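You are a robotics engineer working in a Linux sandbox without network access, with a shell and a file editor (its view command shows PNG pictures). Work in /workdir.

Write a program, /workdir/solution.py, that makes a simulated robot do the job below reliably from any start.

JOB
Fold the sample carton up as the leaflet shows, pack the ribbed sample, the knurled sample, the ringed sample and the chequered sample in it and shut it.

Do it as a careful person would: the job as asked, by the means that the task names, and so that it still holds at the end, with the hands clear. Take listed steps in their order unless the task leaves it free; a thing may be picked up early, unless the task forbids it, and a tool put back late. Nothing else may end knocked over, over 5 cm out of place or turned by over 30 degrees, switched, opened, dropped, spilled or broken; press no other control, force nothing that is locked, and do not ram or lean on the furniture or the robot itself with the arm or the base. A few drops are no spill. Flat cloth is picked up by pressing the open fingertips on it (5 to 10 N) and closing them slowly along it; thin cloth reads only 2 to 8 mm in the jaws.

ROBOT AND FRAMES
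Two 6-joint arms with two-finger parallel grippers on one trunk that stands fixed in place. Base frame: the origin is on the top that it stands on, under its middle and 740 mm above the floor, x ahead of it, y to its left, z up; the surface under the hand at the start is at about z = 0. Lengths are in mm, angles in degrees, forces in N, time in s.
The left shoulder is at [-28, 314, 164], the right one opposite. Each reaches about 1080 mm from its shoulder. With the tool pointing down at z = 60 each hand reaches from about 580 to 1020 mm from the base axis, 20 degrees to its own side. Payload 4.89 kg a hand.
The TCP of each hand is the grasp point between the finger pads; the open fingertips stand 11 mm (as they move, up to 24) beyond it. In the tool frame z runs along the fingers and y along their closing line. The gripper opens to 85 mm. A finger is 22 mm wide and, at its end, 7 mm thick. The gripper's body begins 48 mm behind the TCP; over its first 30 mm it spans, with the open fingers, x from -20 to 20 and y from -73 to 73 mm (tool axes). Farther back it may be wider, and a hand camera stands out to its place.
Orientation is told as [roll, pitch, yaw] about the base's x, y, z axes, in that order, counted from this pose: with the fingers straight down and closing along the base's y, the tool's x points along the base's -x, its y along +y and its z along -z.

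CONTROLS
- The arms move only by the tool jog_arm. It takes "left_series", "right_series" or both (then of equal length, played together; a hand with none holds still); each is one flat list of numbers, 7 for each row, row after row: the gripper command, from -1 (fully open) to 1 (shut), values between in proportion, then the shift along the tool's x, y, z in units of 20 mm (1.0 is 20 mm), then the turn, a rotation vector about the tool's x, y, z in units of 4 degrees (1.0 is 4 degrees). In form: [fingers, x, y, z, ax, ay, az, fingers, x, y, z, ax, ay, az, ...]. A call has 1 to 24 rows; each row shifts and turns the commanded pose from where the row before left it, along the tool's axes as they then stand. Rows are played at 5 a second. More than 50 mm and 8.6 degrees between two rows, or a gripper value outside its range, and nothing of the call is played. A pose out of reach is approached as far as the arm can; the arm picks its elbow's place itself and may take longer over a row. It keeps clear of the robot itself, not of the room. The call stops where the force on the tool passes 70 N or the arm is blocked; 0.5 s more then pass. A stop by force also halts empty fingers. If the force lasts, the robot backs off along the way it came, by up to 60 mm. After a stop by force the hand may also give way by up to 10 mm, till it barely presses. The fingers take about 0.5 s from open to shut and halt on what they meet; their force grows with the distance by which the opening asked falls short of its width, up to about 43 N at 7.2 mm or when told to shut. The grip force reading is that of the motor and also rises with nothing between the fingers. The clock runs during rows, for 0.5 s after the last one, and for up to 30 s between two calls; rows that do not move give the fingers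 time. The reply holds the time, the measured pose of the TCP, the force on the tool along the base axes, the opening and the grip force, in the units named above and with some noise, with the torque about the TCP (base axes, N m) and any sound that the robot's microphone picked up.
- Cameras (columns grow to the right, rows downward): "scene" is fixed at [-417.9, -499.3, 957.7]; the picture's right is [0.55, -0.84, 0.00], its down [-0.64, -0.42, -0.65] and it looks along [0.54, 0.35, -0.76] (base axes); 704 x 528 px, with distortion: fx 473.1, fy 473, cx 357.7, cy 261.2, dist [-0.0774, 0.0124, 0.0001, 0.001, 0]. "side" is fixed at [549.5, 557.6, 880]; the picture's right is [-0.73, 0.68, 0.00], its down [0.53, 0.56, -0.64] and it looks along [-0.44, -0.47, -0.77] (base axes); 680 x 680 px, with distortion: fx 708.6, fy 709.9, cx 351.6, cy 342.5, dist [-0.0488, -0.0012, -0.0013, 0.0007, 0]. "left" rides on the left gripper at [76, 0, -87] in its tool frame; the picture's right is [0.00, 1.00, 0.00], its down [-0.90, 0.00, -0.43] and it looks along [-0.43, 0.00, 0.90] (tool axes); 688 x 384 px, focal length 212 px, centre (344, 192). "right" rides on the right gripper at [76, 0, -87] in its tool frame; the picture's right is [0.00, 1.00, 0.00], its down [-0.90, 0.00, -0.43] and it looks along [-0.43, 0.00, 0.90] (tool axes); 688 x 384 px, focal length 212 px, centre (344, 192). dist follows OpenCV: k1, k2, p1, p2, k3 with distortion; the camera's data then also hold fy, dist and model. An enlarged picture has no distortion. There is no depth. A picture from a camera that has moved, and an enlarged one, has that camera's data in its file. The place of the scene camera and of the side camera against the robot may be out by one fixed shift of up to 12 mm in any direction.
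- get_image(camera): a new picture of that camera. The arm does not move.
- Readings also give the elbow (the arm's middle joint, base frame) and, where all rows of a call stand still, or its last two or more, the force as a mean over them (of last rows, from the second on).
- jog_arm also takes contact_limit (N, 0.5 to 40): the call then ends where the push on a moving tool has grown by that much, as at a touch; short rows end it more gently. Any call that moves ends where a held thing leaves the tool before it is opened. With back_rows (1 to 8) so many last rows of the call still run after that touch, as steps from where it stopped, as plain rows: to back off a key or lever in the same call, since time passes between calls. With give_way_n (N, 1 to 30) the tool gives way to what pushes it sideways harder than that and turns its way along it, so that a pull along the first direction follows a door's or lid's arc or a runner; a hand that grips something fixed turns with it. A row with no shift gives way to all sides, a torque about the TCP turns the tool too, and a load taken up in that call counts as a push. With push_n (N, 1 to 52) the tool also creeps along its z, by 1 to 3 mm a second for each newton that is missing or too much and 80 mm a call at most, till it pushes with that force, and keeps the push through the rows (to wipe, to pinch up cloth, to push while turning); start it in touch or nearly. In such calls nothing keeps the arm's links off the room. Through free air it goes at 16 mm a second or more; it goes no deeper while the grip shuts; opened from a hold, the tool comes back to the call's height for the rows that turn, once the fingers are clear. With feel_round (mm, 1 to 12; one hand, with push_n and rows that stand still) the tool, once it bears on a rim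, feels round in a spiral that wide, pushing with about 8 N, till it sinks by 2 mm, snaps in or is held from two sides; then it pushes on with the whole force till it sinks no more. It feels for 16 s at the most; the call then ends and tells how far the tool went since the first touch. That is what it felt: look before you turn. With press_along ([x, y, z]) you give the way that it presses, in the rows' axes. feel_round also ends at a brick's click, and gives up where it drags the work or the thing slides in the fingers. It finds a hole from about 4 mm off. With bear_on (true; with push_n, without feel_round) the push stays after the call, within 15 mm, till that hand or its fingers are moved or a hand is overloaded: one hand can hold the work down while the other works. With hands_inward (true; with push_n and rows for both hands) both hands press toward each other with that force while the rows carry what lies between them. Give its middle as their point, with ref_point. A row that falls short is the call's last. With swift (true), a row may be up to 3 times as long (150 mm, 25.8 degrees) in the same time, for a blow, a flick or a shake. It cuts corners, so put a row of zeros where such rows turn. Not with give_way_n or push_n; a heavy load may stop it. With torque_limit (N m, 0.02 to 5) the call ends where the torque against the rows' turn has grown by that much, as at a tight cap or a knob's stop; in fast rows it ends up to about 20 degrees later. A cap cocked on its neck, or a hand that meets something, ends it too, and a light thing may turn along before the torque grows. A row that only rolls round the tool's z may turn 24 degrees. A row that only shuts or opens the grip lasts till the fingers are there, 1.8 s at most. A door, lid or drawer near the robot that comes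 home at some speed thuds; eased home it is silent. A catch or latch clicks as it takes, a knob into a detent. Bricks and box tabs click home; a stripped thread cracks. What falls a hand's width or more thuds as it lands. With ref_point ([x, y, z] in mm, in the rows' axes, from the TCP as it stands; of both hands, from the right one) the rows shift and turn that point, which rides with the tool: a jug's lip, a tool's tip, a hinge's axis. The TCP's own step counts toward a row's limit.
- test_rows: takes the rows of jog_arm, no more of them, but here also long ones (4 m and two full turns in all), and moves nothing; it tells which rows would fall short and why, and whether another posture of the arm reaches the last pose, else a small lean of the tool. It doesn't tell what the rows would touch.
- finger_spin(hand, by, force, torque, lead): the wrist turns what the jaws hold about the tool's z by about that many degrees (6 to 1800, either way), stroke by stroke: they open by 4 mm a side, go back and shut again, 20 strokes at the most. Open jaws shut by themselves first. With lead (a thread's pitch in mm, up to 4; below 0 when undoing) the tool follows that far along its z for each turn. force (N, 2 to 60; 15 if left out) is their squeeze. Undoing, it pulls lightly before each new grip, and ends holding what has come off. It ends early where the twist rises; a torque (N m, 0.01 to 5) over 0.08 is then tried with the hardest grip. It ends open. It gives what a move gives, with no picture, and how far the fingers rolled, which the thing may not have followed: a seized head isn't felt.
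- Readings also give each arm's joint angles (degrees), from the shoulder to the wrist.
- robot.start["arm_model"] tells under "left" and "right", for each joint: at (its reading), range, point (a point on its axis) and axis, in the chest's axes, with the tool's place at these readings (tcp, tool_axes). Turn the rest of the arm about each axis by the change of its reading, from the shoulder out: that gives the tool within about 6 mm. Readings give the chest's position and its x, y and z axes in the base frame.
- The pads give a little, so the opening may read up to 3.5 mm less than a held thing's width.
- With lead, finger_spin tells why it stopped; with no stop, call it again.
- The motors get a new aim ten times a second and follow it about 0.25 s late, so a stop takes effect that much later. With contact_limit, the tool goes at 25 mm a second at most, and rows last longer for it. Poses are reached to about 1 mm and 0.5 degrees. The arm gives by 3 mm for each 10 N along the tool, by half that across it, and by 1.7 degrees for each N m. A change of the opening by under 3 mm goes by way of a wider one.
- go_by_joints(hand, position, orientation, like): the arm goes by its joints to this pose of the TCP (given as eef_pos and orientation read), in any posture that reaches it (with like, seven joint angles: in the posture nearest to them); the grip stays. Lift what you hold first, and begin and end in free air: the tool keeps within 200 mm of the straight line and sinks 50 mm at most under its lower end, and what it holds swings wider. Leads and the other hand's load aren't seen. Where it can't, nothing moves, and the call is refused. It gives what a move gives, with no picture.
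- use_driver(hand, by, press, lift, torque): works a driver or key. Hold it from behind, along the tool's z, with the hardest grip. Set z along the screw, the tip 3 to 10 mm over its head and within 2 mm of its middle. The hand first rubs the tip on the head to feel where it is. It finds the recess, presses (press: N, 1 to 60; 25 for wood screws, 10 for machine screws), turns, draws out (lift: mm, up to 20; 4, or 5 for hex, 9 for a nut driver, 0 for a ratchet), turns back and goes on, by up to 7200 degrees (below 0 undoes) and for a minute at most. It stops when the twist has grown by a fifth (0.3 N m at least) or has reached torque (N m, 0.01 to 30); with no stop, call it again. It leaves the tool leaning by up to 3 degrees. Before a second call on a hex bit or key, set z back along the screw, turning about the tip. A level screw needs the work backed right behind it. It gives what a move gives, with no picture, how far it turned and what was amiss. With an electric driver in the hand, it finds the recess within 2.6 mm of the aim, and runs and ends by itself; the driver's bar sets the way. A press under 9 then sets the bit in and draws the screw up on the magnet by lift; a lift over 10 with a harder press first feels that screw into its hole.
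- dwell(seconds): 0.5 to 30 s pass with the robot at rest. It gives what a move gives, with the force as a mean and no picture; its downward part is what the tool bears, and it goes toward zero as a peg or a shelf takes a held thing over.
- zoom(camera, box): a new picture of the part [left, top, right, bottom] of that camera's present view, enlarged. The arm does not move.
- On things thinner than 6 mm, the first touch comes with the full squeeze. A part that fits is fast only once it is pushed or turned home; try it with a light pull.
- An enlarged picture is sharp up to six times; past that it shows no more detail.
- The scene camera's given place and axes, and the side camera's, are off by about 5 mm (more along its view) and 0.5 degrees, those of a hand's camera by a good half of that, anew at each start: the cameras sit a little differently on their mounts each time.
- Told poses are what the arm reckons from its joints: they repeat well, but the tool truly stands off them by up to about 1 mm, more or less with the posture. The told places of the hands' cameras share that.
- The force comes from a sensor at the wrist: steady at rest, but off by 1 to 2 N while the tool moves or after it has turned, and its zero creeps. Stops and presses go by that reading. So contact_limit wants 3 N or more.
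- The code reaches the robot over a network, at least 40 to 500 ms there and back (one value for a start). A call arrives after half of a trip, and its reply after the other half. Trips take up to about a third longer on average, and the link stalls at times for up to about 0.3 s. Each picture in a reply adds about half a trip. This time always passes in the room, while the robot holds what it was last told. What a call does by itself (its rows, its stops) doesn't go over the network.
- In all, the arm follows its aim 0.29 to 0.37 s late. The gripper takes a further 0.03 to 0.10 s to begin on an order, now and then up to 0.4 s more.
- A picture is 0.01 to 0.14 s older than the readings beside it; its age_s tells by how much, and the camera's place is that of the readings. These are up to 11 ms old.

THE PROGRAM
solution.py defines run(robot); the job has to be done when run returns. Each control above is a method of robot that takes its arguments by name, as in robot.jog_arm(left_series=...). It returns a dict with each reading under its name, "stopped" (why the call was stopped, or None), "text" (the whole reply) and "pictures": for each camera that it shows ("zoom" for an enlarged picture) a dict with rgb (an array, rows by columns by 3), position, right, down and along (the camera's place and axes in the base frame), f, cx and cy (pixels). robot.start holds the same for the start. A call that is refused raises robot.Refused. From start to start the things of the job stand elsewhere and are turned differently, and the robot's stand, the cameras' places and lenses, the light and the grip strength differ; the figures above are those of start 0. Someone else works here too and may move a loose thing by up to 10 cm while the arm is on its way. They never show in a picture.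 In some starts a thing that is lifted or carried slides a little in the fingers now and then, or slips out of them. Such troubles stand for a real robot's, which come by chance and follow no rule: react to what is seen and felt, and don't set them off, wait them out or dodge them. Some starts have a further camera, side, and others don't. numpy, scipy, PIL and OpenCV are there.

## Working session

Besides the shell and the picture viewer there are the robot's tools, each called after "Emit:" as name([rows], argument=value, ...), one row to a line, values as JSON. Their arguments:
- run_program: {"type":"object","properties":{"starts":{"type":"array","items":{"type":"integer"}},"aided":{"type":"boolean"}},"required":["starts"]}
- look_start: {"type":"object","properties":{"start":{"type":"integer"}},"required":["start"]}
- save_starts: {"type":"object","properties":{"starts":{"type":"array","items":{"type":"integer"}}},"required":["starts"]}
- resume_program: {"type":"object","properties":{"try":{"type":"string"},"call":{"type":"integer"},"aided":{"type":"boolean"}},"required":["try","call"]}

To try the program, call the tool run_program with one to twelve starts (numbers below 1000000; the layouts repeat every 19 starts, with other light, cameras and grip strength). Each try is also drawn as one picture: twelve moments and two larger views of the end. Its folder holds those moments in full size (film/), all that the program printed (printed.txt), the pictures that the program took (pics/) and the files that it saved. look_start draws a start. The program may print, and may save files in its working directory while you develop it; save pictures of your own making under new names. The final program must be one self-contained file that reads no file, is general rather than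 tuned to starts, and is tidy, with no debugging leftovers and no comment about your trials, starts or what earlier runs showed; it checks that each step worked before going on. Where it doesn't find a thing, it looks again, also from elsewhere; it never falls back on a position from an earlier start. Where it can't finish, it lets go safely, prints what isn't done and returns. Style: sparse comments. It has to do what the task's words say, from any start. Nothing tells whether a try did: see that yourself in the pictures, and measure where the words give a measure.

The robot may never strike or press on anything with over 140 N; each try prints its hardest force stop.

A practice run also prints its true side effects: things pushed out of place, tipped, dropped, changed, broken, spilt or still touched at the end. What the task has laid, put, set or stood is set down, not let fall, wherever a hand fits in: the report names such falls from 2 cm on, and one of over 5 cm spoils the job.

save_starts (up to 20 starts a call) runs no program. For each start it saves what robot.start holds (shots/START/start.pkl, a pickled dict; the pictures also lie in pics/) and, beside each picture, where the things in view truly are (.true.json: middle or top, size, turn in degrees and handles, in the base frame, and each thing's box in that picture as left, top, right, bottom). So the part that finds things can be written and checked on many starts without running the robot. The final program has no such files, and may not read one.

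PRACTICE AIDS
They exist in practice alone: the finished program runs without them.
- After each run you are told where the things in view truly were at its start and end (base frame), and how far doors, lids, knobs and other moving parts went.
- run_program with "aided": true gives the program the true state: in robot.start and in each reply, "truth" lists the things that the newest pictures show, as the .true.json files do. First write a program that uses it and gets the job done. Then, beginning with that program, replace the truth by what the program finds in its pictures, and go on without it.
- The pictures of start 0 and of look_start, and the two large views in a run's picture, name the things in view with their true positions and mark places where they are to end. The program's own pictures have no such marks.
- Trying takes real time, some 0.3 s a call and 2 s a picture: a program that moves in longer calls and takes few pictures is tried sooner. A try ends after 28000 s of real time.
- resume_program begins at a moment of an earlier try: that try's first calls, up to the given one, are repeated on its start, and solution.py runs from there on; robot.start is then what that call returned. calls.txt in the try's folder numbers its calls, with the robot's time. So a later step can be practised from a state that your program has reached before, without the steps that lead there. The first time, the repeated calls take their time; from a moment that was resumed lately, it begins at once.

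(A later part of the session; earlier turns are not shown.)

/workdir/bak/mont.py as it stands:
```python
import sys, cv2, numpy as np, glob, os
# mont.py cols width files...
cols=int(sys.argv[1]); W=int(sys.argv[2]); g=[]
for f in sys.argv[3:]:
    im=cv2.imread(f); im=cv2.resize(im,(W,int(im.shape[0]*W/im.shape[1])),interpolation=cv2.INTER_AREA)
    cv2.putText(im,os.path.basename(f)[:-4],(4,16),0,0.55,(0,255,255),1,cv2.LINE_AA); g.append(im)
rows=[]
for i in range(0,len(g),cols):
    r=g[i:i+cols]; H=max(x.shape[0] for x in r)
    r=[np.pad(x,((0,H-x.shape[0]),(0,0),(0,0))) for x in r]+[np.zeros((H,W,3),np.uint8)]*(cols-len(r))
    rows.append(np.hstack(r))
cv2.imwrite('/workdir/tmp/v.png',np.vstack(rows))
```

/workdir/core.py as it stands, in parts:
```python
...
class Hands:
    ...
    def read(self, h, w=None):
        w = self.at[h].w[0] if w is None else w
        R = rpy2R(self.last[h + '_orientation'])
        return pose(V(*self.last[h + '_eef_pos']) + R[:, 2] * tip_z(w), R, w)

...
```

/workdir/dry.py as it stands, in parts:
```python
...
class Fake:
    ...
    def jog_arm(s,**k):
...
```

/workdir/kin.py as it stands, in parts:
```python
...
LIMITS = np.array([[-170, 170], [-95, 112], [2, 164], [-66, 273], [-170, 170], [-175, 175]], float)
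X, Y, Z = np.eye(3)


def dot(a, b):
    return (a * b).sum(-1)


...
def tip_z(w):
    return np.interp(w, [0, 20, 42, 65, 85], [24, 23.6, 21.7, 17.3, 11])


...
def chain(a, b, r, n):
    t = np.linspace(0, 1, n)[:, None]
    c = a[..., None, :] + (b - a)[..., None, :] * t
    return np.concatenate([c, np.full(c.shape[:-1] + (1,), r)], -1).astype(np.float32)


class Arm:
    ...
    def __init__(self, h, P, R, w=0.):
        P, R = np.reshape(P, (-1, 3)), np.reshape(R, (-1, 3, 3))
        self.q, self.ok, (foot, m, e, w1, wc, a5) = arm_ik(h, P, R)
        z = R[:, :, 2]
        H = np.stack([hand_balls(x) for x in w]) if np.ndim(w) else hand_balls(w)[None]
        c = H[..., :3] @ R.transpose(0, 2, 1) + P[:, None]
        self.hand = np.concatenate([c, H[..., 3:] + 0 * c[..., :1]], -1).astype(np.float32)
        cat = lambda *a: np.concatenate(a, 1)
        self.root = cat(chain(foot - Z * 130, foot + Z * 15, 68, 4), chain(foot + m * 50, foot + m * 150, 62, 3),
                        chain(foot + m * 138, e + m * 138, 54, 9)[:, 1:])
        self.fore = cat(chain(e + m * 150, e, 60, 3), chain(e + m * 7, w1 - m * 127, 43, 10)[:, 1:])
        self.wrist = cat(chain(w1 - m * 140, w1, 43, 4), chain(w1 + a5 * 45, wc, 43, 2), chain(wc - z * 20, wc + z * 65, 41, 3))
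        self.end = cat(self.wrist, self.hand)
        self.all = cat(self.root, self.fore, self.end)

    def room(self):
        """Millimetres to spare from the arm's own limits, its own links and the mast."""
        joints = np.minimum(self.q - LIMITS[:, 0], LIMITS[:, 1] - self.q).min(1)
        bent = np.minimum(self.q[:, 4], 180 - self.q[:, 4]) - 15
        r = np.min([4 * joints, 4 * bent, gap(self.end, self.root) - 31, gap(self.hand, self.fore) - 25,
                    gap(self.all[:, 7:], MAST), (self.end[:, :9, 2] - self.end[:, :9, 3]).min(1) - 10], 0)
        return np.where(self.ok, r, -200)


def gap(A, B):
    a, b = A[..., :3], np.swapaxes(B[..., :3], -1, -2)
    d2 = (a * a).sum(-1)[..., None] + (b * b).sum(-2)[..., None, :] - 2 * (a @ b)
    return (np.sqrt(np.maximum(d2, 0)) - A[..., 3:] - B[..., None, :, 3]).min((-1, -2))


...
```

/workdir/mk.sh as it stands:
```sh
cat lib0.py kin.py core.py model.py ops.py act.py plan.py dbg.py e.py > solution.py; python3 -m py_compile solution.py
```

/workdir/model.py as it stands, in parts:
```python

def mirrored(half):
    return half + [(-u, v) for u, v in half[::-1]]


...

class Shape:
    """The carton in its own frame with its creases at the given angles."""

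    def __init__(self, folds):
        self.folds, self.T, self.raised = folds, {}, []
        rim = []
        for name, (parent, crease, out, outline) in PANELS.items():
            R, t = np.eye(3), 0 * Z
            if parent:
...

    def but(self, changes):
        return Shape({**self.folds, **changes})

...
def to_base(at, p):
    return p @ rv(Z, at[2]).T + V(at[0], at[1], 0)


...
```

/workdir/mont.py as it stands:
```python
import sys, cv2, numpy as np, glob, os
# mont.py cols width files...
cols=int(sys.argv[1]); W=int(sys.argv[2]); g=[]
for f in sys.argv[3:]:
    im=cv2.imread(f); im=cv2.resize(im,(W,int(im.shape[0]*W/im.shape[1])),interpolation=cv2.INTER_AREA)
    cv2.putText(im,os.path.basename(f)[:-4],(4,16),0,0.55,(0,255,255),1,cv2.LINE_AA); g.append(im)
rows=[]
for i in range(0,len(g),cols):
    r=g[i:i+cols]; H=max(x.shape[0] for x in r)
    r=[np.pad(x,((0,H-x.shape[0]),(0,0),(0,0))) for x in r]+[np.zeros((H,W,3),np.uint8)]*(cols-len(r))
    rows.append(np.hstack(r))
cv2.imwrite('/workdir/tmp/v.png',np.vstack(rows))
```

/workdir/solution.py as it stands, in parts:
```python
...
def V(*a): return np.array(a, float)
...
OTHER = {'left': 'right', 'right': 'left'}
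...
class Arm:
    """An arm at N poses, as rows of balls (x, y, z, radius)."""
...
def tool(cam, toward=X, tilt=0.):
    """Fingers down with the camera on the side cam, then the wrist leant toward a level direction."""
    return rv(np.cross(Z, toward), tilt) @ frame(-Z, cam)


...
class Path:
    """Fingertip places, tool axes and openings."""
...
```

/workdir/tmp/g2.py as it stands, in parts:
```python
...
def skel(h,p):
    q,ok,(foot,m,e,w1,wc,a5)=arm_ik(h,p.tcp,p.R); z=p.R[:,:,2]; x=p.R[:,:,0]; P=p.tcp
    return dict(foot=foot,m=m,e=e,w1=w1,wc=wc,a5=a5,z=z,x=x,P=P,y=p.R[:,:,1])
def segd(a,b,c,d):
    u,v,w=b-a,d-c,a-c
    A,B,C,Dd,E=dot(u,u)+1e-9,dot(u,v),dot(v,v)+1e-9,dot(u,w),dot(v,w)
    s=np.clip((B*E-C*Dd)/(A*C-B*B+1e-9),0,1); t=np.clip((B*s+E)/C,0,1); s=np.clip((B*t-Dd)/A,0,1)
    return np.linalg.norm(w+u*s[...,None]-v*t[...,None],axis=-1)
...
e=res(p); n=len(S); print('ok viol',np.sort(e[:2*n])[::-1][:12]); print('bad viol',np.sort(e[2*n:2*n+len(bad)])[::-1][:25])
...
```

```bash
cd /workdir && cat > tmp/g3.py <<'E'
import sys; sys.path.insert(0,'/workdir')
from solution import *
import pickle
from scipy.optimize import minimize
D=pickle.load(open('/workdir/runs/052_start1/guard.pkl','rb'))
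S=[]
for d in D:
    t=d['text']; W=d['W']
    m=re.search(W+r' hand would fall short: row (\d+).*?\(row \d+: ([^;]*);',t)
    k=int(m[1]) if m else 25
    if k>10: S.append((W,Path(d['pw']),Path(d['h']),k,m[2] if m else 'ok'))
def balls(h,p): return Arm(h,p.tcp,p.R,0.).all[0]
def mat(a,b): return np.linalg.norm(a[:,None,:3]-b[None,:,:3],axis=-1)-a[:,3:]-b[:,3]
OK=[];BAD=[];info=[]
for W,pw,h,k,why in S:
    B=balls(OTHER[W],h)
    OK.append(mat(balls(W,pw[k-1]),B))
    if 'other' in why: BAD.append(mat(balls(W,pw[k]),B)); info.append((W,pw[k],h))
OK=np.array(OK);BAD=np.array(BAD); n=OK.shape[1]
A=Arm('left',V(300,0,0),tool(X)); cuts=np.cumsum([4,3,8,3,9,4,2,3,10,5,1,2]); print(n,cuts)
def f(a):
    L=0; g=np.zeros(n)
    for M,s in ((OK,1),(BAD,-1)):
        x=M-a[:,None]-a; mn=x.min((1,2)); e=np.exp(-(x-mn[:,None,None])/1.); z=e.sum((1,2)); sm=mn-np.log(z)
        v=np.maximum(0,1-s*sm); L+=(np.sqrt(1+v*v)-1).sum(); w=(s*v/np.sqrt(1+v*v))[:,None,None]*e/z[:,None,None]
        g+=w.sum((0,1))+w.sum((0,2))
    return L+.003*a@a,g+.006*a
a=minimize(f,np.zeros(n),jac=True,method='L-BFGS-B').x
np.set_printoptions(precision=0)
for nm,x in zip('base sh up elb fore w1 w2 w3 fingers body box cam'.split(),np.split(a,cuts[:-1])): print(nm,x)
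o=(OK-a[:,None]-a).min((1,2)); b=(BAD-a[:,None]-a).min((1,2))
print(np.sort(o)[:15]); print(np.sort(b)[::-1][:25])
print('plain',np.sort(BAD.min((1,2)))[::-1][:60])
for i in BAD.min((1,2)).argsort()[::-1][:40]:
    p=np.unravel_index(BAD[i].argmin(),(n,n)); print(round(float(BAD[i].min())),[int(x) for x in p],end='; ')
E
OMP_NUM_THREADS=1 python tmp/g3.py
```

```text
54 [ 4  7 15 18 27 31 33 36 46 51 52 54]
base [-0. -0. -0. -0.]
sh [-0. -0. 25.]
up [-0.  7. -6. -6. -0. 39. -0. -0.]
elb [-0. -0. -0.]
fore [-0. -0. -0. 14. 11. -0. 21. -0. -0.]
w1 [20.  9.  0.  0.]
w2 [-4.  1.]
w3 [ 2.  0. -3.]
fingers [ -7. -17. -14. -13.  -7.  -7. -19. -15.  -5.  -6.]
body [-31. -18. -17. -30. -15.]
box [-7.]
cam [-5. -2.]
[-25. -23. -17. -17. -16. -15. -13. -13. -11. -11. -11. -11. -10. -10. -10.]
[24. 24. 22. 19. 19. 18. 18. 17. 17. 16. 16. 16. 16. 15. 15. 14. 14. 13. 13. 13. 13. 13. 12. 12. 12.]
plain [43. 39. 36. 36. 30. 29. 29. 29. 28. 28. 27. 27. 27. 26. 26. 25. 24. 24. 24. 24. 24. 24. 23. 23. 23. 23. 22. 22. 22. 21. 21. 21. 21. 21. 20. 20. 20. 20. 19. 19. 19. 19. 18. 18. 18. 18. 18. 18. 18.
 17. 17. 17. 17. 17. 17. 17. 17. 17. 17. 16.]
43 [32, 12]; 39 [30, 27]; 36 [30, 25]; 36 [51, 9]; 30 [30, 24]; 29 [40, 25]; 29 [40, 6]; 29 [30, 24]; 28 [28, 27]; 28 [45, 8]; 27 [51, 7]; 27 [30, 21]; 27 [52, 25]; 26 [30, 22]; 26 [51, 7]; 25 [51, 7]; 24 [45, 7]; 24 [51, 27]; 24 [45, 6]; 24 [52, 8]; 24 [51, 27]; 24 [39, 6]; 23 [52, 6]; 23 [36, 6]; 23 [30, 24]; 23 [44, 6]; 22 [44, 6]; 22 [30, 27]; 22 [52, 7]; 21 [52, 7]; 21 [52, 7]; 21 [36, 27]; 21 [52, 7]; 21 [45, 27]; 20 [30, 33]; 20 [30, 33]; 20 [52, 24]; 20 [52, 6]; 19 [51, 27]; 19 [36, 26]; 
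```

```bash
cd /workdir && cat > tmp/g4.py <<'E'
import sys; sys.path.insert(0,'/workdir')
exec(open('/workdir/tmp/g2.py').read().split("names=")[0])
from scipy.optimize import least_squares
def stack(items):
    Ks=[skel(h,p) for h,p in items]; K={k:np.concatenate([K[k] for K in Ks]) for k in Ks[0]}
    K['u']=(K['e']-K['foot'])/425; v=K['w1']-K['m']*134-K['e']; K['v']=v/392; return K
bad=[s for s in S if s[3]<25 and 'other' in s[4]]
okA=stack([(s[0],s[1][s[3]-1]) for s in S]); okB=stack([(OTHER[s[0]],s[2]) for s in S])
bA=stack([(s[0],s[1][s[3]]) for s in bad]); bB=stack([(OTHER[s[0]],s[2]) for s in bad])
# link frames: origin, two axes
def frames(K): return dict(up=(K['foot'],K['m'],K['u']),fo=(K['e'],K['m'],K['v']),w1=(K['w1'],K['m'],K['a5']),w2=(K['wc'],K['z'],K['a5']),h=(K['P'],K['z'],K['x']))
def run(init):
    L=[c[0] for c in init]; p0=np.array([c[1:] for c in init],float).ravel(); FR={id(K):frames(K) for K in (okA,okB,bA,bB)}
    def caps(K,p):
        F=FR[id(K)]; return np.stack([np.stack([F[l][0]+F[l][1]*c[0]+F[l][2]*c[1],F[l][0]+F[l][1]*c[2]+F[l][2]*c[3]],1) for l,c in zip(L,p)],1)
    def G(KA,KB,p):
        p=p.reshape(-1,5); A,B=caps(KA,p),caps(KB,p); r=p[:,4]
        d=segd(A[:,:,None,0],A[:,:,None,1],B[:,None,:,0],B[:,None,:,1])-r[:,None]-r
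        return -np.log(np.exp(-np.clip(d,-100,300).reshape(len(d),-1)).sum(1))
    res=lambda p: np.r_[np.maximum(0,.5-G(okA,okB,p)),np.maximum(0,.5+G(bA,bB,p)),(p-p0)*.02]
    r=least_squares(res,p0,loss='soft_l1',f_scale=2,max_nfev=50); e=res(r.x); n=len(S)
    np.set_printoptions(precision=0)
    print('cost',r.cost); [print(l,c) for l,c in zip(L,r.x.reshape(-1,5))]
    print('ok viol',np.sort(e[:n])[::-1][:15]); print('bad viol',np.sort(e[n:n+len(bad)])[::-1][:25],flush=True)
H=[('h',-170,0,-70,0,42),('h',-70,0,0,0,10),('h',-100,50,-100,85,12)]
if sys.argv[1]=='a':
    run([('up',138,0,7,425,65),('fo',7,0,7,392,58),('w1',-127,0,0,0,50),('w1',0,0,0,100,45),('w2',0,0,80,0,45)]+H)
else:
    run([('up',60,0,170,0,72),('up',138,0,138,425,60),('fo',0,0,170,0,70),('fo',7,0,7,392,50),('fo',-20,392,60,392,50),('w1',-60,0,0,0,45),('w1',0,-30,0,50,45),('w2',0,-50,0,20,45),('w2',-30,0,80,0,45)]+H)
E
export OMP_NUM_THREADS=1; python tmp/g4.py a > tmp/a.txt & python tmp/g4.py b > tmp/b.txt; wait; cat tmp/a.txt tmp/b.txt
```

```text
cost 3355.566376663014
up [ 148.   29. -100.  372.   91.]
fo [ 35.   2.  -7. 408.  58.]
w1 [-119.   30.   11.  -30.   29.]
w1 [ 13.   8. -26. 113.  30.]
w2 [-29.  -3.  47.   1.  40.]
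h [-111.   -9.  -58.    3.   38.]
h [-67. -26.  45.   3.   2.]
h [ -83.   81. -101.   94.    3.]
ok viol [35. 34. 26. 23. 21. 20. 19. 18. 15. 15. 14. 14. 14. 14. 14.]
bad viol [85. 29. 28. 28. 27. 23. 23. 21. 18. 17. 16. 16. 16. 15. 15. 15. 14. 14. 13. 13. 13. 12. 12. 12. 12.]
cost 2923.9471177507685
up [ 71.  78. 146.  26.  92.]
up [ 99.   2. 162. 423.  58.]
fo [ -0.   1. 179.   1.  95.]
fo [ 58.   5. -14. 349.  56.]
fo [ -4. 410.  26. 413.  57.]
w1 [-60.  -1.  13.  12.  31.]
w1 [  8. -28.   0.  51.  33.]
w2 [ -9. -16.  16.  -1.  42.]
w2 [-27.   0.  49.   1.  40.]
h [-104.  -10.  -61.    4.   39.]
h [-65. -32.  58.  10.  -1.]
h [-80.  74. -98.  92.   4.]
ok viol [38. 37. 28. 26. 24. 21. 20. 20. 18. 16. 15. 15. 15. 15. 15.]
bad viol [25. 23. 21. 20. 20. 19. 17. 16. 15. 14. 14. 14. 13. 12. 12. 12. 12. 11. 11. 11. 11. 11. 11. 11. 10.]
```

```bash
cd /workdir && cat > tmp/g5.py <<'E'
exec(open('/workdir/tmp/g3.py').read().split("def f(a)")[0])
def f(p):
    a,b=p[:n],p[n:]; L=0; g=np.zeros(2*n)
    for M,s in ((OK,1),(BAD,-1)):
        x=M-a[:,None]-b; mn=x.min((1,2)); e=np.exp(-(x-mn[:,None,None])/1.); z=e.sum((1,2)); sm=mn-np.log(z)
        v=np.maximum(0,1-s*sm); L+=(np.sqrt(1+v*v)-1).sum(); w=(s*v/np.sqrt(1+v*v))[:,None,None]*e/z[:,None,None]
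        g+=np.r_[w.sum((0,2)),w.sum((0,1))]
    return L+.003*p@p,g+.006*p
r=minimize(f,np.zeros(2*n),jac=True,method='L-BFGS-B'); p=r.x; print(r.fun)
np.set_printoptions(precision=0)
for nm,x,y in zip('base sh up elb fore w1 w2 w3 fingers body box cam'.split(),np.split(p[:n],cuts[:-1]),np.split(p[n:],cuts[:-1])): print(nm,x,y)
o=(OK-p[:n,None]-p[n:]).min((1,2)); b=(BAD-p[:n,None]-p[n:]).min((1,2))
print(np.sort(o)[:15]); print(np.sort(b)[::-1][:25])
# pair table by group: boundary value at stop, when that pair is clearly the nearest
G=np.searchsorted(cuts,np.arange(n),'right'); N='base sh up elb fore w1 w2 w3 fing body box cam'.split()
import collections; T=collections.defaultdict(list)
for M in BAD:
    i,j=np.unravel_index(M.argmin(),M.shape); T[N[G[i]],N[G[j]]].append(round(float(M.min())))
for k in sorted(T):
    if max(T[k])>8: print(k,sorted(T[k])[::-1][:22])
E
OMP_NUM_THREADS=1 python tmp/g5.py
```

```text
54 [ 4  7 15 18 27 31 33 36 46 51 52 54]
1179.5839556989756
base [0. 0. 0. 0.] [0. 0. 0. 0.]
sh [ 0. -0. -0.] [ 0.  0. 24.]
up [-0. -0. -0.  0.  0.  0.  0.  0.] [ 0. 23. -0. 10.  0. 44.  0.  0.]
elb [0. 0. 0.] [0. 0. 0.]
fore [0. 0. 0. 0. 0. 0. 5. 0. 0.] [ 0.  0.  0. 21. 18.  0. 30.  0.  0.]
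w1 [12.  7. -3. -6.] [22.  0.  0.  6.]
w2 [-11.  -8.] [4. 4.]
w3 [-14. -12.  -8.] [  8.   7. -18.]
fingers [ -1.  -6. -11. -11.  -8.  -5.  -6.  -2.  -8.  -8.] [ -3.  -2. -22. -27. -31.  -1.  -1. -17. -24. -29.]
body [ 13.  -3.  -5. -12.  -8.] [-10. -21. -18. -29. -17.]
box [-12.] [-31.]
cam [-7. -3.] [-49. -14.]
[-16. -14. -11. -10. -10.  -9.  -9.  -9.  -8.  -8.  -7.  -7.  -7.  -7.  -7.]
[24. 22. 19. 19. 18. 17. 17. 16. 16. 16. 14. 14. 14. 14. 14. 13. 13. 13. 12. 12. 11. 11. 11. 11. 11.]
('body', 'w1') [12, 5, -3]
('box', 'fore') [17, 14]
('box', 'sh') [18, 12, 1]
('box', 'up') [36, 27, 26, 25, 19, 17]
('box', 'w1') [24, 24, 19, 18, 11, 11, 9, 5, 2, 0, -1, -6, -8, -8, -10]
('box', 'w3') [10, 2, -2, -4, -4, -7, -8, -9, -9, -9, -9, -13, -16]
('cam', 'fore') [27, 20, 18, 18, 16, 15, 12]
('cam', 'sh') [23, 20, 13, 12, 11, 10, 10, 8, 6, 6, 6, 6]
('cam', 'up') [24, 22, 21, 21, 21, 18, 15, 5, -2]
('cam', 'w1') [18, 17, 15, 14, 13, 13, 12, 12, 10, 6, 5, 5, 0, 0, -2, -3, -3, -7, -9]
('fing', 'cam') [13, -8, -10, -18, -18, -21]
('fing', 'fore') [29, 19, 14, 9]
('fing', 'sh') [29, 24, 24, 23, 23, 22, 18, 17, 17, 17, 17, 17, 16, 15, 15, 14, 14, 14, 12, 11, 10, 9]
('fing', 'up') [28, 24, 15, 11, 11, 8]
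('fing', 'w1') [21, 21, 15, 15, 15, 13, 13, 12, 11, 10, 9, 7, 7, 5, -3, -7, -9, -11]
('fing', 'w2') [15, -2, -4, -4, -4, -4, -4, -5, -7]
('fing', 'w3') [14, 7, 5, 4, 2, 1, 1, 1, 0, 0, 0, 0, -1, -1, -2, -2, -4, -4, -4, -4, -4, -4]
('w1', 'fore') [36, 30, 29, 27, 26, 23, 17, 16, 15, 14, 14, 13, 11, 10, 9, 9, 8, 6, 2, 2, 1]
('w1', 'up') [13]
('w1', 'w1') [39, 28, 22, 13, 11, 11, 10, 9, 8, 7, 5, 5, 1, 1]
('w1', 'w2') [17, 13, -7, -11]
('w1', 'w3') [20, 20, 19, 16, 16, 14, 12, 12, 8, 8, 7, 7, 6, 6, 3, 2, 1, -1, -2, -2, -2, -3]
('w2', 'fore') [15, 5]
('w2', 'up') [43, 13, 12, 9, 9, 3, 3, 2, 2, -6]
('w3', 'fore') [10]
('w3', 'up') [9, 8, 8, 8, 2, -3, -3, -4, -5, -5, -7, -7, -8]
('w3', 'w1') [12, 11, 11, 8, -2, -5, -6, -6, -7, -8, -9, -9, -11]
```

```bash
cd /workdir && cat > tmp/g6.py <<'E'
exec(open('/workdir/tmp/g4.py').read().split("def run(init)")[0])
def wb(items): return np.concatenate([Arm(h,p.tcp,p.R,0.).all[:,18:] for h,p in items]).astype(float)
okW=wb([(s[0],s[1][s[3]-1]) for s in S]); bW=wb([(s[0],s[1][s[3]]) for s in bad])
grp=np.searchsorted(np.cumsum([9,4,2,3,10,5,1,2]),np.arange(36),'right')
def run(init):
    L=[c[0] for c in init]; p0=np.r_[np.array([c[1:] for c in init],float).ravel(),np.zeros(8)]; FR={id(K):frames(K) for K in (okB,bB)}
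    def caps(K,p):
        F=FR[id(K)]; return np.stack([np.stack([F[l][0]+F[l][1]*c[0]+F[l][2]*c[1],F[l][0]+F[l][1]*c[2]+F[l][2]*c[3]],1) for l,c in zip(L,p)],1)
    def G(Wb,KB,p):
        o=p[-8:][grp]; p=p[:-8].reshape(-1,5); B=caps(KB,p); a,v=B[:,None,:,0],B[:,None,:,1]-B[:,None,:,0]; w=Wb[:,:,None,:3]-a
        t=np.clip(dot(w,v)/(dot(v,v)+1e-9),0,1); d=np.linalg.norm(w-v*t[...,None],axis=-1)-Wb[:,:,3:]-p[:,4]-o[:,None]
        return -np.log(np.exp(-np.clip(d,-100,300).reshape(len(d),-1)).sum(1))
    res=lambda p: np.r_[np.maximum(0,.5-G(okW,okB,p)),np.maximum(0,.5+G(bW,bB,p)),(p-p0)*.02]
    r=least_squares(res,p0,loss='soft_l1',f_scale=2,max_nfev=40); e=res(r.x); n=len(S)
    np.set_printoptions(precision=0)
    print('cost',r.cost,r.x[-8:]); [print(l,c) for l,c in zip(L,r.x[:-8].reshape(-1,5))]
    print('ok viol',np.sort(e[:n])[::-1][:15]); print('bad viol',np.sort(e[n:n+len(bad)])[::-1][:25],flush=True)
H=[('h',-170,0,-70,0,42),('h',-70,0,0,0,10)]
if sys.argv[1]=='a':
    run([('up',0,0,138,0,70),('up',138,0,7,425,75),('fo',7,0,7,392,65),('w1',-127,0,0,0,55),('w1',0,0,0,100,45),('w2',0,0,80,0,45)]+H)
else:
    run([('up',60,0,170,0,72),('up',138,0,138,425,60),('fo',7,0,7,392,50),('fo',-20,392,60,392,60),('w1',-60,0,0,0,45),('w1',0,-30,0,50,45),('w2',0,-50,0,20,45),('w2',-30,0,80,0,45)]+H)
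E
export OMP_NUM_THREADS=1; python tmp/g6.py a > tmp/a.txt & python tmp/g6.py b > tmp/b.txt; wait; cat tmp/a.txt tmp/b.txt
```

```text
cost 1289.8854886133224 [14. -6. -9. -8. -6. -6. -8. -7.]
up [  0.   0. 139.  -1.  72.]
up [146.  24.  23. 430.  86.]
fo [ 13.   0.  -1. 403.  64.]
w1 [-129.  -34.    8.  -28.   40.]
w1 [ -1.  -3.  -3. 100.  46.]
w2 [-26.  -2.  37.  -2.  46.]
h [-170.    5.  -72.    3.   12.]
h [-70.   2.  -0.   3.   4.]
ok viol [13. 10. 10.  9.  9.  9.  9.  9.  7.  7.  7.  7.  7.  6.  6.]
bad viol [71. 25. 22. 18. 18. 17. 16. 16. 15. 13. 12. 11. 10. 10. 10. 10. 10. 10.  9.  8.  8.  8.  7.  7.  6.]
cost 982.1892332126894 [16. -1. -6. -5. -4. -8. -6. -5.]
up [ 54.  20. 143.  41.  85.]
up [157. -23.  90. 422.  65.]
fo [ 14.   0.   4. 412.  58.]
fo [-12. 335.  68. 379.  63.]
w1 [-60.   0.   2.  -4.  42.]
w1 [ -2. -24.  -6.  59.  44.]
w2 [  6. -31.   6.   2.  42.]
w2 [-25.  -2.  36.  -2.  44.]
h [-170.    5.  -75.    4.   10.]
h [-70.   3.  -0.   5.   3.]
ok viol [8. 7. 7. 6. 6. 6. 6. 6. 6. 6. 5. 5. 5. 4. 4.]
bad viol [66. 20. 17. 16. 15. 15. 15. 14. 11. 11. 11. 10. 10.  8.  8.  8.  8.  8.  7.  7.  7.  7.  6.  6.  6.]
```

```bash
cd /workdir; python mont.py 5 320 $(for i in $(seq 0 18); do ls shots/$i/pics/*scene.png; done); python - <<'E'
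import pickle,numpy as np
for i in range(19):
    s=pickle.load(open(f'/workdir/shots/{i}/start.pkl','rb'))
    print(i,s['left_eef_pos'],s['right_eef_pos'],{k:(v['rgb'].shape[:2],round(v['f'])) for k,v in s['pictures'].items() if k in('left','side')},np.round(s['pictures']['scene']['position']))
E
```

```text
0 [464.4, -92.8, 273.8] [513.9, -569.3, 275.9] {'left': ((384, 688), 212), 'side': ((680, 680), 709)} [-418. -499.  958.]
1 [557.2, 62.5, 283.3] [523.5, -452.9, 336.1] {'left': ((384, 688), 212), 'side': ((680, 680), 878)} [130. 815. 636.]
2 [474.5, -14.5, 292.2] [327.2, -771.8, 323.7] {'left': ((384, 688), 212), 'side': ((680, 680), 745)} [ 583. -890. 1321.]
3 [559.6, -40.5, 317.7] [379.2, -587.3, 330.1] {'left': ((384, 688), 212), 'side': ((680, 680), 878)} [ 420.   55. 1125.]
4 [561.8, -1.5, 239.2] [318.3, -792.2, 239.8] {'left': ((384, 688), 212), 'side': ((680, 680), 784)} [ 563. -722. 1084.]
5 [539.2, 155.0, 319.2] [488.1, -276.6, 295.6] {'left': ((384, 688), 212), 'side': ((680, 680), 602)} [323. 754. 702.]
6 [560.3, 24.8, 262.1] [528.9, -597.8, 292.7] {'left': ((384, 688), 212), 'side': ((680, 680), 878)} [569. 693. 668.]
7 [474.4, -4.3, 281.1] [313.5, -785.7, 317.9] {'left': ((384, 688), 212), 'side': ((680, 680), 802)} [404. 719. 733.]
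8 [473.8, -33.4, 287.6] [300.1, -757.0, 253.3] {'left': ((384, 688), 212), 'side': ((680, 680), 846)} [ 483. -863.  952.]
9 [474.4, 16.9, 282.9] [533.7, -425.0, 253.7] {'left': ((384, 688), 212), 'side': ((680, 680), 711)} [-99.  -4. 823.]
10 [561.4, -11.2, 317.4] [294.1, -756.3, 276.6] {'left': ((384, 688), 212), 'side': ((680, 680), 521)} [464. 726. 698.]
11 [557.9, 58.0, 287.7] [484.2, -385.8, 324.6] {'left': ((384, 688), 212), 'side': ((680, 680), 637)} [474. 810. 652.]
12 [385.6, -47.9, 335.7] [555.7, -535.4, 256.9] {'left': ((384, 688), 212), 'side': ((680, 680), 758)} [-104.   12.  821.]
13 [560.6, -28.5, 325.9] [448.1, -567.2, 253.0] {'left': ((384, 688), 212), 'side': ((680, 680), 550)} [ 413. 1010.  878.]
14 [386.8, -39.1, 275.8] [569.8, -502.0, 245.4] {'left': ((384, 688), 212), 'side': ((680, 680), 878)} [-430. -590.  840.]
15 [548.1, 123.7, 302.0] [552.0, -471.4, 284.5] {'left': ((384, 688), 212), 'side': ((680, 680), 624)} [197. 791. 771.]
16 [474.3, 19.9, 271.6] [495.3, -485.3, 251.2] {'left': ((384, 688), 212), 'side': ((680, 680), 878)} [-94.  -0. 827.]
17 [546.9, 125.5, 313.9] [573.5, -365.9, 278.7] {'left': ((384, 688), 212), 'side': ((680, 680), 666)} [-252.   36. 1448.]
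18 [559.7, -37.8, 309.6] [446.0, -562.1, 285.1] {'left': ((384, 688), 212), 'side': ((680, 680), 547)} [-101.   17.  824.]
```

View /workdir/tmp/v.png

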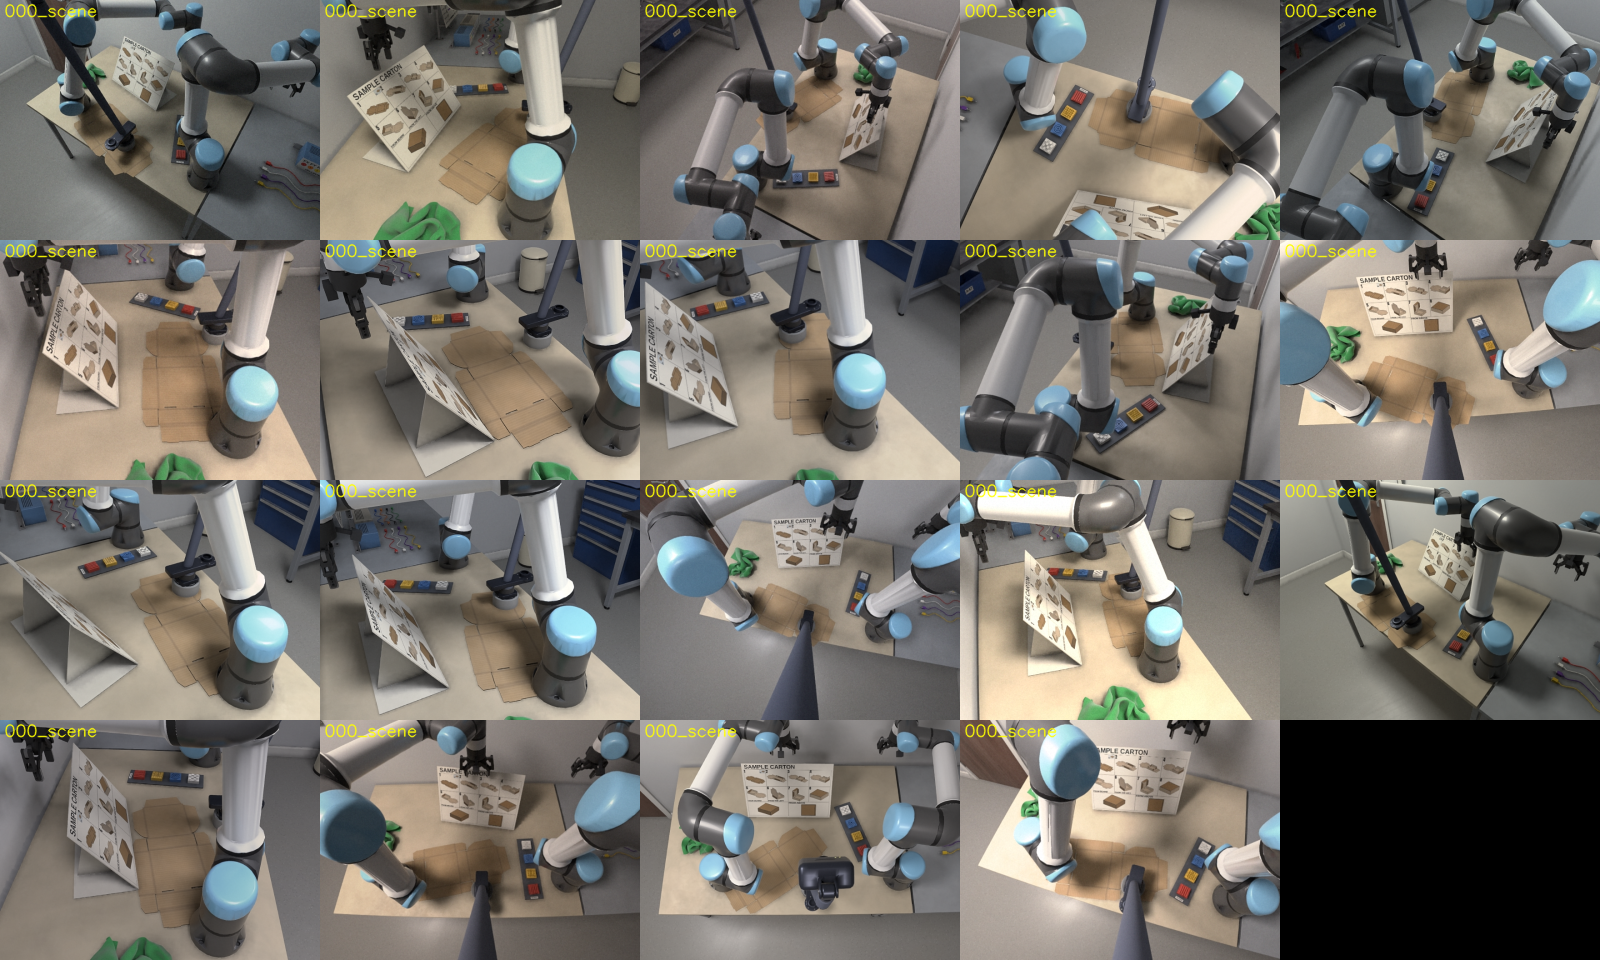

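```bash
cd /workdir && cp *.py bak/ && df -h . | tail -1 && cat > lib0.py <<'E'
"""Folds the sample carton with two hands, packs the four samples in it and shuts it."""
import math
import re

import cv2
import numpy as np
from scipy import ndimage
from scipy.sparse import csr_matrix
from scipy.sparse.csgraph import dijkstra
from scipy.spatial import cKDTree
from scipy.spatial.transform import Rotation as Rot

X, Y, Z = np.eye(3)
SIDE = {'left': 1., 'right': -1.}
OTHER = {'left': 'right', 'right': 'left'}


class Failed(Exception):
    pass


def V(*a):
    return np.array(a, float)


def unit(a):
    return a / np.linalg.norm(a, axis=-1, keepdims=True)


def dot(a, b):
    return (a * b).sum(-1)


def cs(a):
    return math.cos(math.radians(a)), math.sin(math.radians(a))


def level(a):
    return V(*cs(a), 0)


def rv(axis, deg):
    return cv2.Rodrigues(unit(axis) * math.radians(deg))[0]


def tool(cam, toward=X, tilt=0.):
    """Fingers down with the camera on the side cam, then the wrist leant toward a level direction."""
    return rv(np.cross(Z, toward), tilt) @ np.stack([cam, np.cross(cam, Z), -Z], 1)


E
python - <<'E'
s=open('kin.py').read()
s=s[s.index("LIMITS"):]
s=s.replace("X, Y, Z = np.eye(3)\n\n\ndef dot(a, b):\n    return (a * b).sum(-1)\n","")
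s="# The arms\n\n"+s
s=s.replace("chain(foot + m * 50, foot + m * 150, 62, 3)","chain(foot + m * 50, foot + m * 150, 74, 3)").replace("e + m * 138, 54, 9)","e + m * 138, 66, 9)")
s=s.replace("chain(e + m * 150, e, 60, 3), chain(e + m * 7, w1 - m * 127, 43, 10)[:, 1:])","chain(e + m * 150, e, 66, 3), chain(e + m * 7, w1 - m * 134, 55, 10)[:, 1:])")
s=s.replace("gap(self.end, self.root) - 31, gap(self.hand, self.fore) - 25","gap(self.end, self.root) - 19, gap(self.hand, self.fore) - 13")
open('kin.py','w').write(s)
E
cat > core.py <<'E'


def tip_corner(R, way):
    """From the middle of the shut fingertips to their corner that leads along way."""
    return sum(R[:, i] * half * np.clip(200 * (R[:, i] @ way), -1, 1) for i, half in ((0, 11), (1, 6.5)))


class Path:
    """Fingertip places, tool axes and openings."""

    def __init__(self, steps):
        self.tip, self.R, self.w = (np.array(x, float) for x in zip(*steps))

    def __len__(self):
        return len(self.w)

    def __iter__(self):
        return zip(self.tip, self.R, self.w)

    def __getitem__(self, i):
        return Path([(self.tip[k], self.R[k], self.w[k]) for k in np.atleast_1d(np.arange(len(self))[i])])

    def __add__(self, other):
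        return Path([*self, *other])

    def shifted(self, d):
        return Path(zip(self.tip + d, self.R, self.w))

    def placed(self, at):
        return Path(zip(to_base(at, self.tip), rv(Z, at[2]) @ self.R, self.w))

    def opened(self, w):
        """The same poses of the wrist with another opening."""
        return Path(zip(self.tcp + self.R[:, :, 2] * tip_z(w), self.R, np.full(len(self), w)))

    def few(self, n):
        return self[np.unique(np.linspace(0, len(self) - 1, n).astype(int))]

    @property
    def tcp(self):
        return self.tip - self.R[:, :, 2] * tip_z(self.w)[:, None]

    def arm(self, h):
        return Arm(h, self.tcp, self.R, self.w)

    def dense(self, step=45., turn=8.):
        out = [next(iter(self))]
        for (p, R, w), (q, Q, v) in zip(self, list(self)[1:]):
            r = Rot.from_matrix(R.T @ Q).as_rotvec()
            far = np.linalg.norm(q - Q[:, 2] * tip_z(v) - p + R[:, 2] * tip_z(w))
            n = max(1, math.ceil(far / step), math.ceil(np.degrees(np.linalg.norm(r)) / turn))
            out += [(p + (q - p) * k / n, R @ cv2.Rodrigues(r * k / n)[0], w + (v - w) * k / n) for k in range(1, n + 1)]
        return Path(out)

    def rows(self):
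        P, R, out = self.tcp, self.R, []
        for k in range(1, len(self)):
            out += [np.clip(1 - 2 * self.w[k] / 85, -1, 1), *(R[k - 1].T @ (P[k] - P[k - 1]) / 20),
                    *(Rot.from_matrix(R[k - 1].T @ R[k]).as_rotvec(degrees=True) / 4)]
        return [float(x) for x in out]


def pose(tip, R, w=0.):
    return Path([(tip, R, w)])


def joined(paths):
    return Path(step for path in paths for step in path)


class Hands:
    """Plays paths and keeps track of where the hands were told to be."""

    def __init__(self, robot):
        self.robot, self.last, self.clicks = robot, robot.start, 0
        self.at = {h: self.read(h, self.width(h)) for h in SIDE}

    def read(self, h, w=None):
        w = self.at[h].w[0] if w is None else w
        R = Rot.from_euler('xyz', self.last[h + '_orientation'], degrees=True).as_matrix() * (-1, 1, -1)
        return pose(V(*self.last[h + '_eef_pos']) + R[:, 2] * tip_z(w), R, w)

    def force(self, h):
        return V(*self.last[h + '_wrist_force'])

    def width(self, h):
        return self.last[h + '_grip_width']

    def play(self, paths, step=45., carrying=False, **options):
        """Runs the paths; tells why if the robot stopped on the way."""
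        for _ in range(60):
            paths = {h: (self.at[h] + p).dense(step) for h, p in paths.items()}
            n = max(map(len, paths.values()))
            paths = {h: p[np.minimum(np.arange(n), len(p) - 1)] for h, p in paths.items()}
            self.last = self.robot.jog_arm(**{h + '_series': p[:25].rows() for h, p in paths.items()}, **options)
            self.clicks += str(self.last.get('heard')).count('click')
            stop = self.last['stopped']
            row = re.search(r'row (\d+)', stop or '')
            done = min(n - 1, int(row[1]) if row else 24)
            for h, p in paths.items():
                off = np.linalg.norm(self.read(h, p.w[done]).tip - p.tip[done])
                if not stop and 'push_n' not in options and off > 5 + np.linalg.norm(self.force(h)) / 2:
                    stop = 'the %s arm fell short' % h
            for h, p in paths.items():
                self.at[h] = self.read(h, p.w[done]) if stop or 'push_n' in options else p[done]
            # Card that springs off a pushing finger counts as a lost load; that is no reason to end.
            if stop and (carrying or 'left the tool' not in stop):
                return stop
            if not stop and done == n - 1:
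                return None
            paths = {h: p[done + (not stop):] for h, p in paths.items()}
        return 'the hands make no headway'

    def must(self, paths, **options):
        stop = self.play(paths, **options)
        if stop:
            raise Failed(stop)

    def grip(self, h, w):
        self.must({h: self.at[h].opened(w)[[0, 0, 0]]})

    def dwell(self, seconds):
        self.last = self.robot.dwell(seconds=seconds)
E
python - <<'E'
s=open('model.py').read()
s=s.replace("\n\ndef mirrored","\n\n# The carton, in a frame at the middle of its base: u along x, v along y toward the front wall\n\ndef mirrored",1)
s=s.replace("class Shape:","class Shape:").replace("    def but(self, changes):","    def __getitem__(self, name):\n        return self.folds.get(name, 0)\n\n    def but(self, changes):")
open('model.py','w').write(s)
E
sed -n '/^def pry_path/,/^def on_lid/p' ops.py | head -5; echo
```

```text
/dev/vda        252G  1.9G   80G   3% /
def pry_path(hinge, out, depth, R, over=0., top=52):
    """A shut finger bears on a flat panel's edge, takes it up by friction and lets it go."""
    arc = [(a, depth - over) for a in (0, 1, 3, 7, 12, *range(17, top, 7), top, top)] + [(top, depth + 8), (top * .6, depth + 16)]
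    back = -tip_corner(R, -out - Z)
    return Path((hinge + (out * cs(a)[0] + Z * cs(a)[1]) * r + (out * cs(a)[1] - Z * cs(a)[0]) * 1.3 + back, R, 0.)
```

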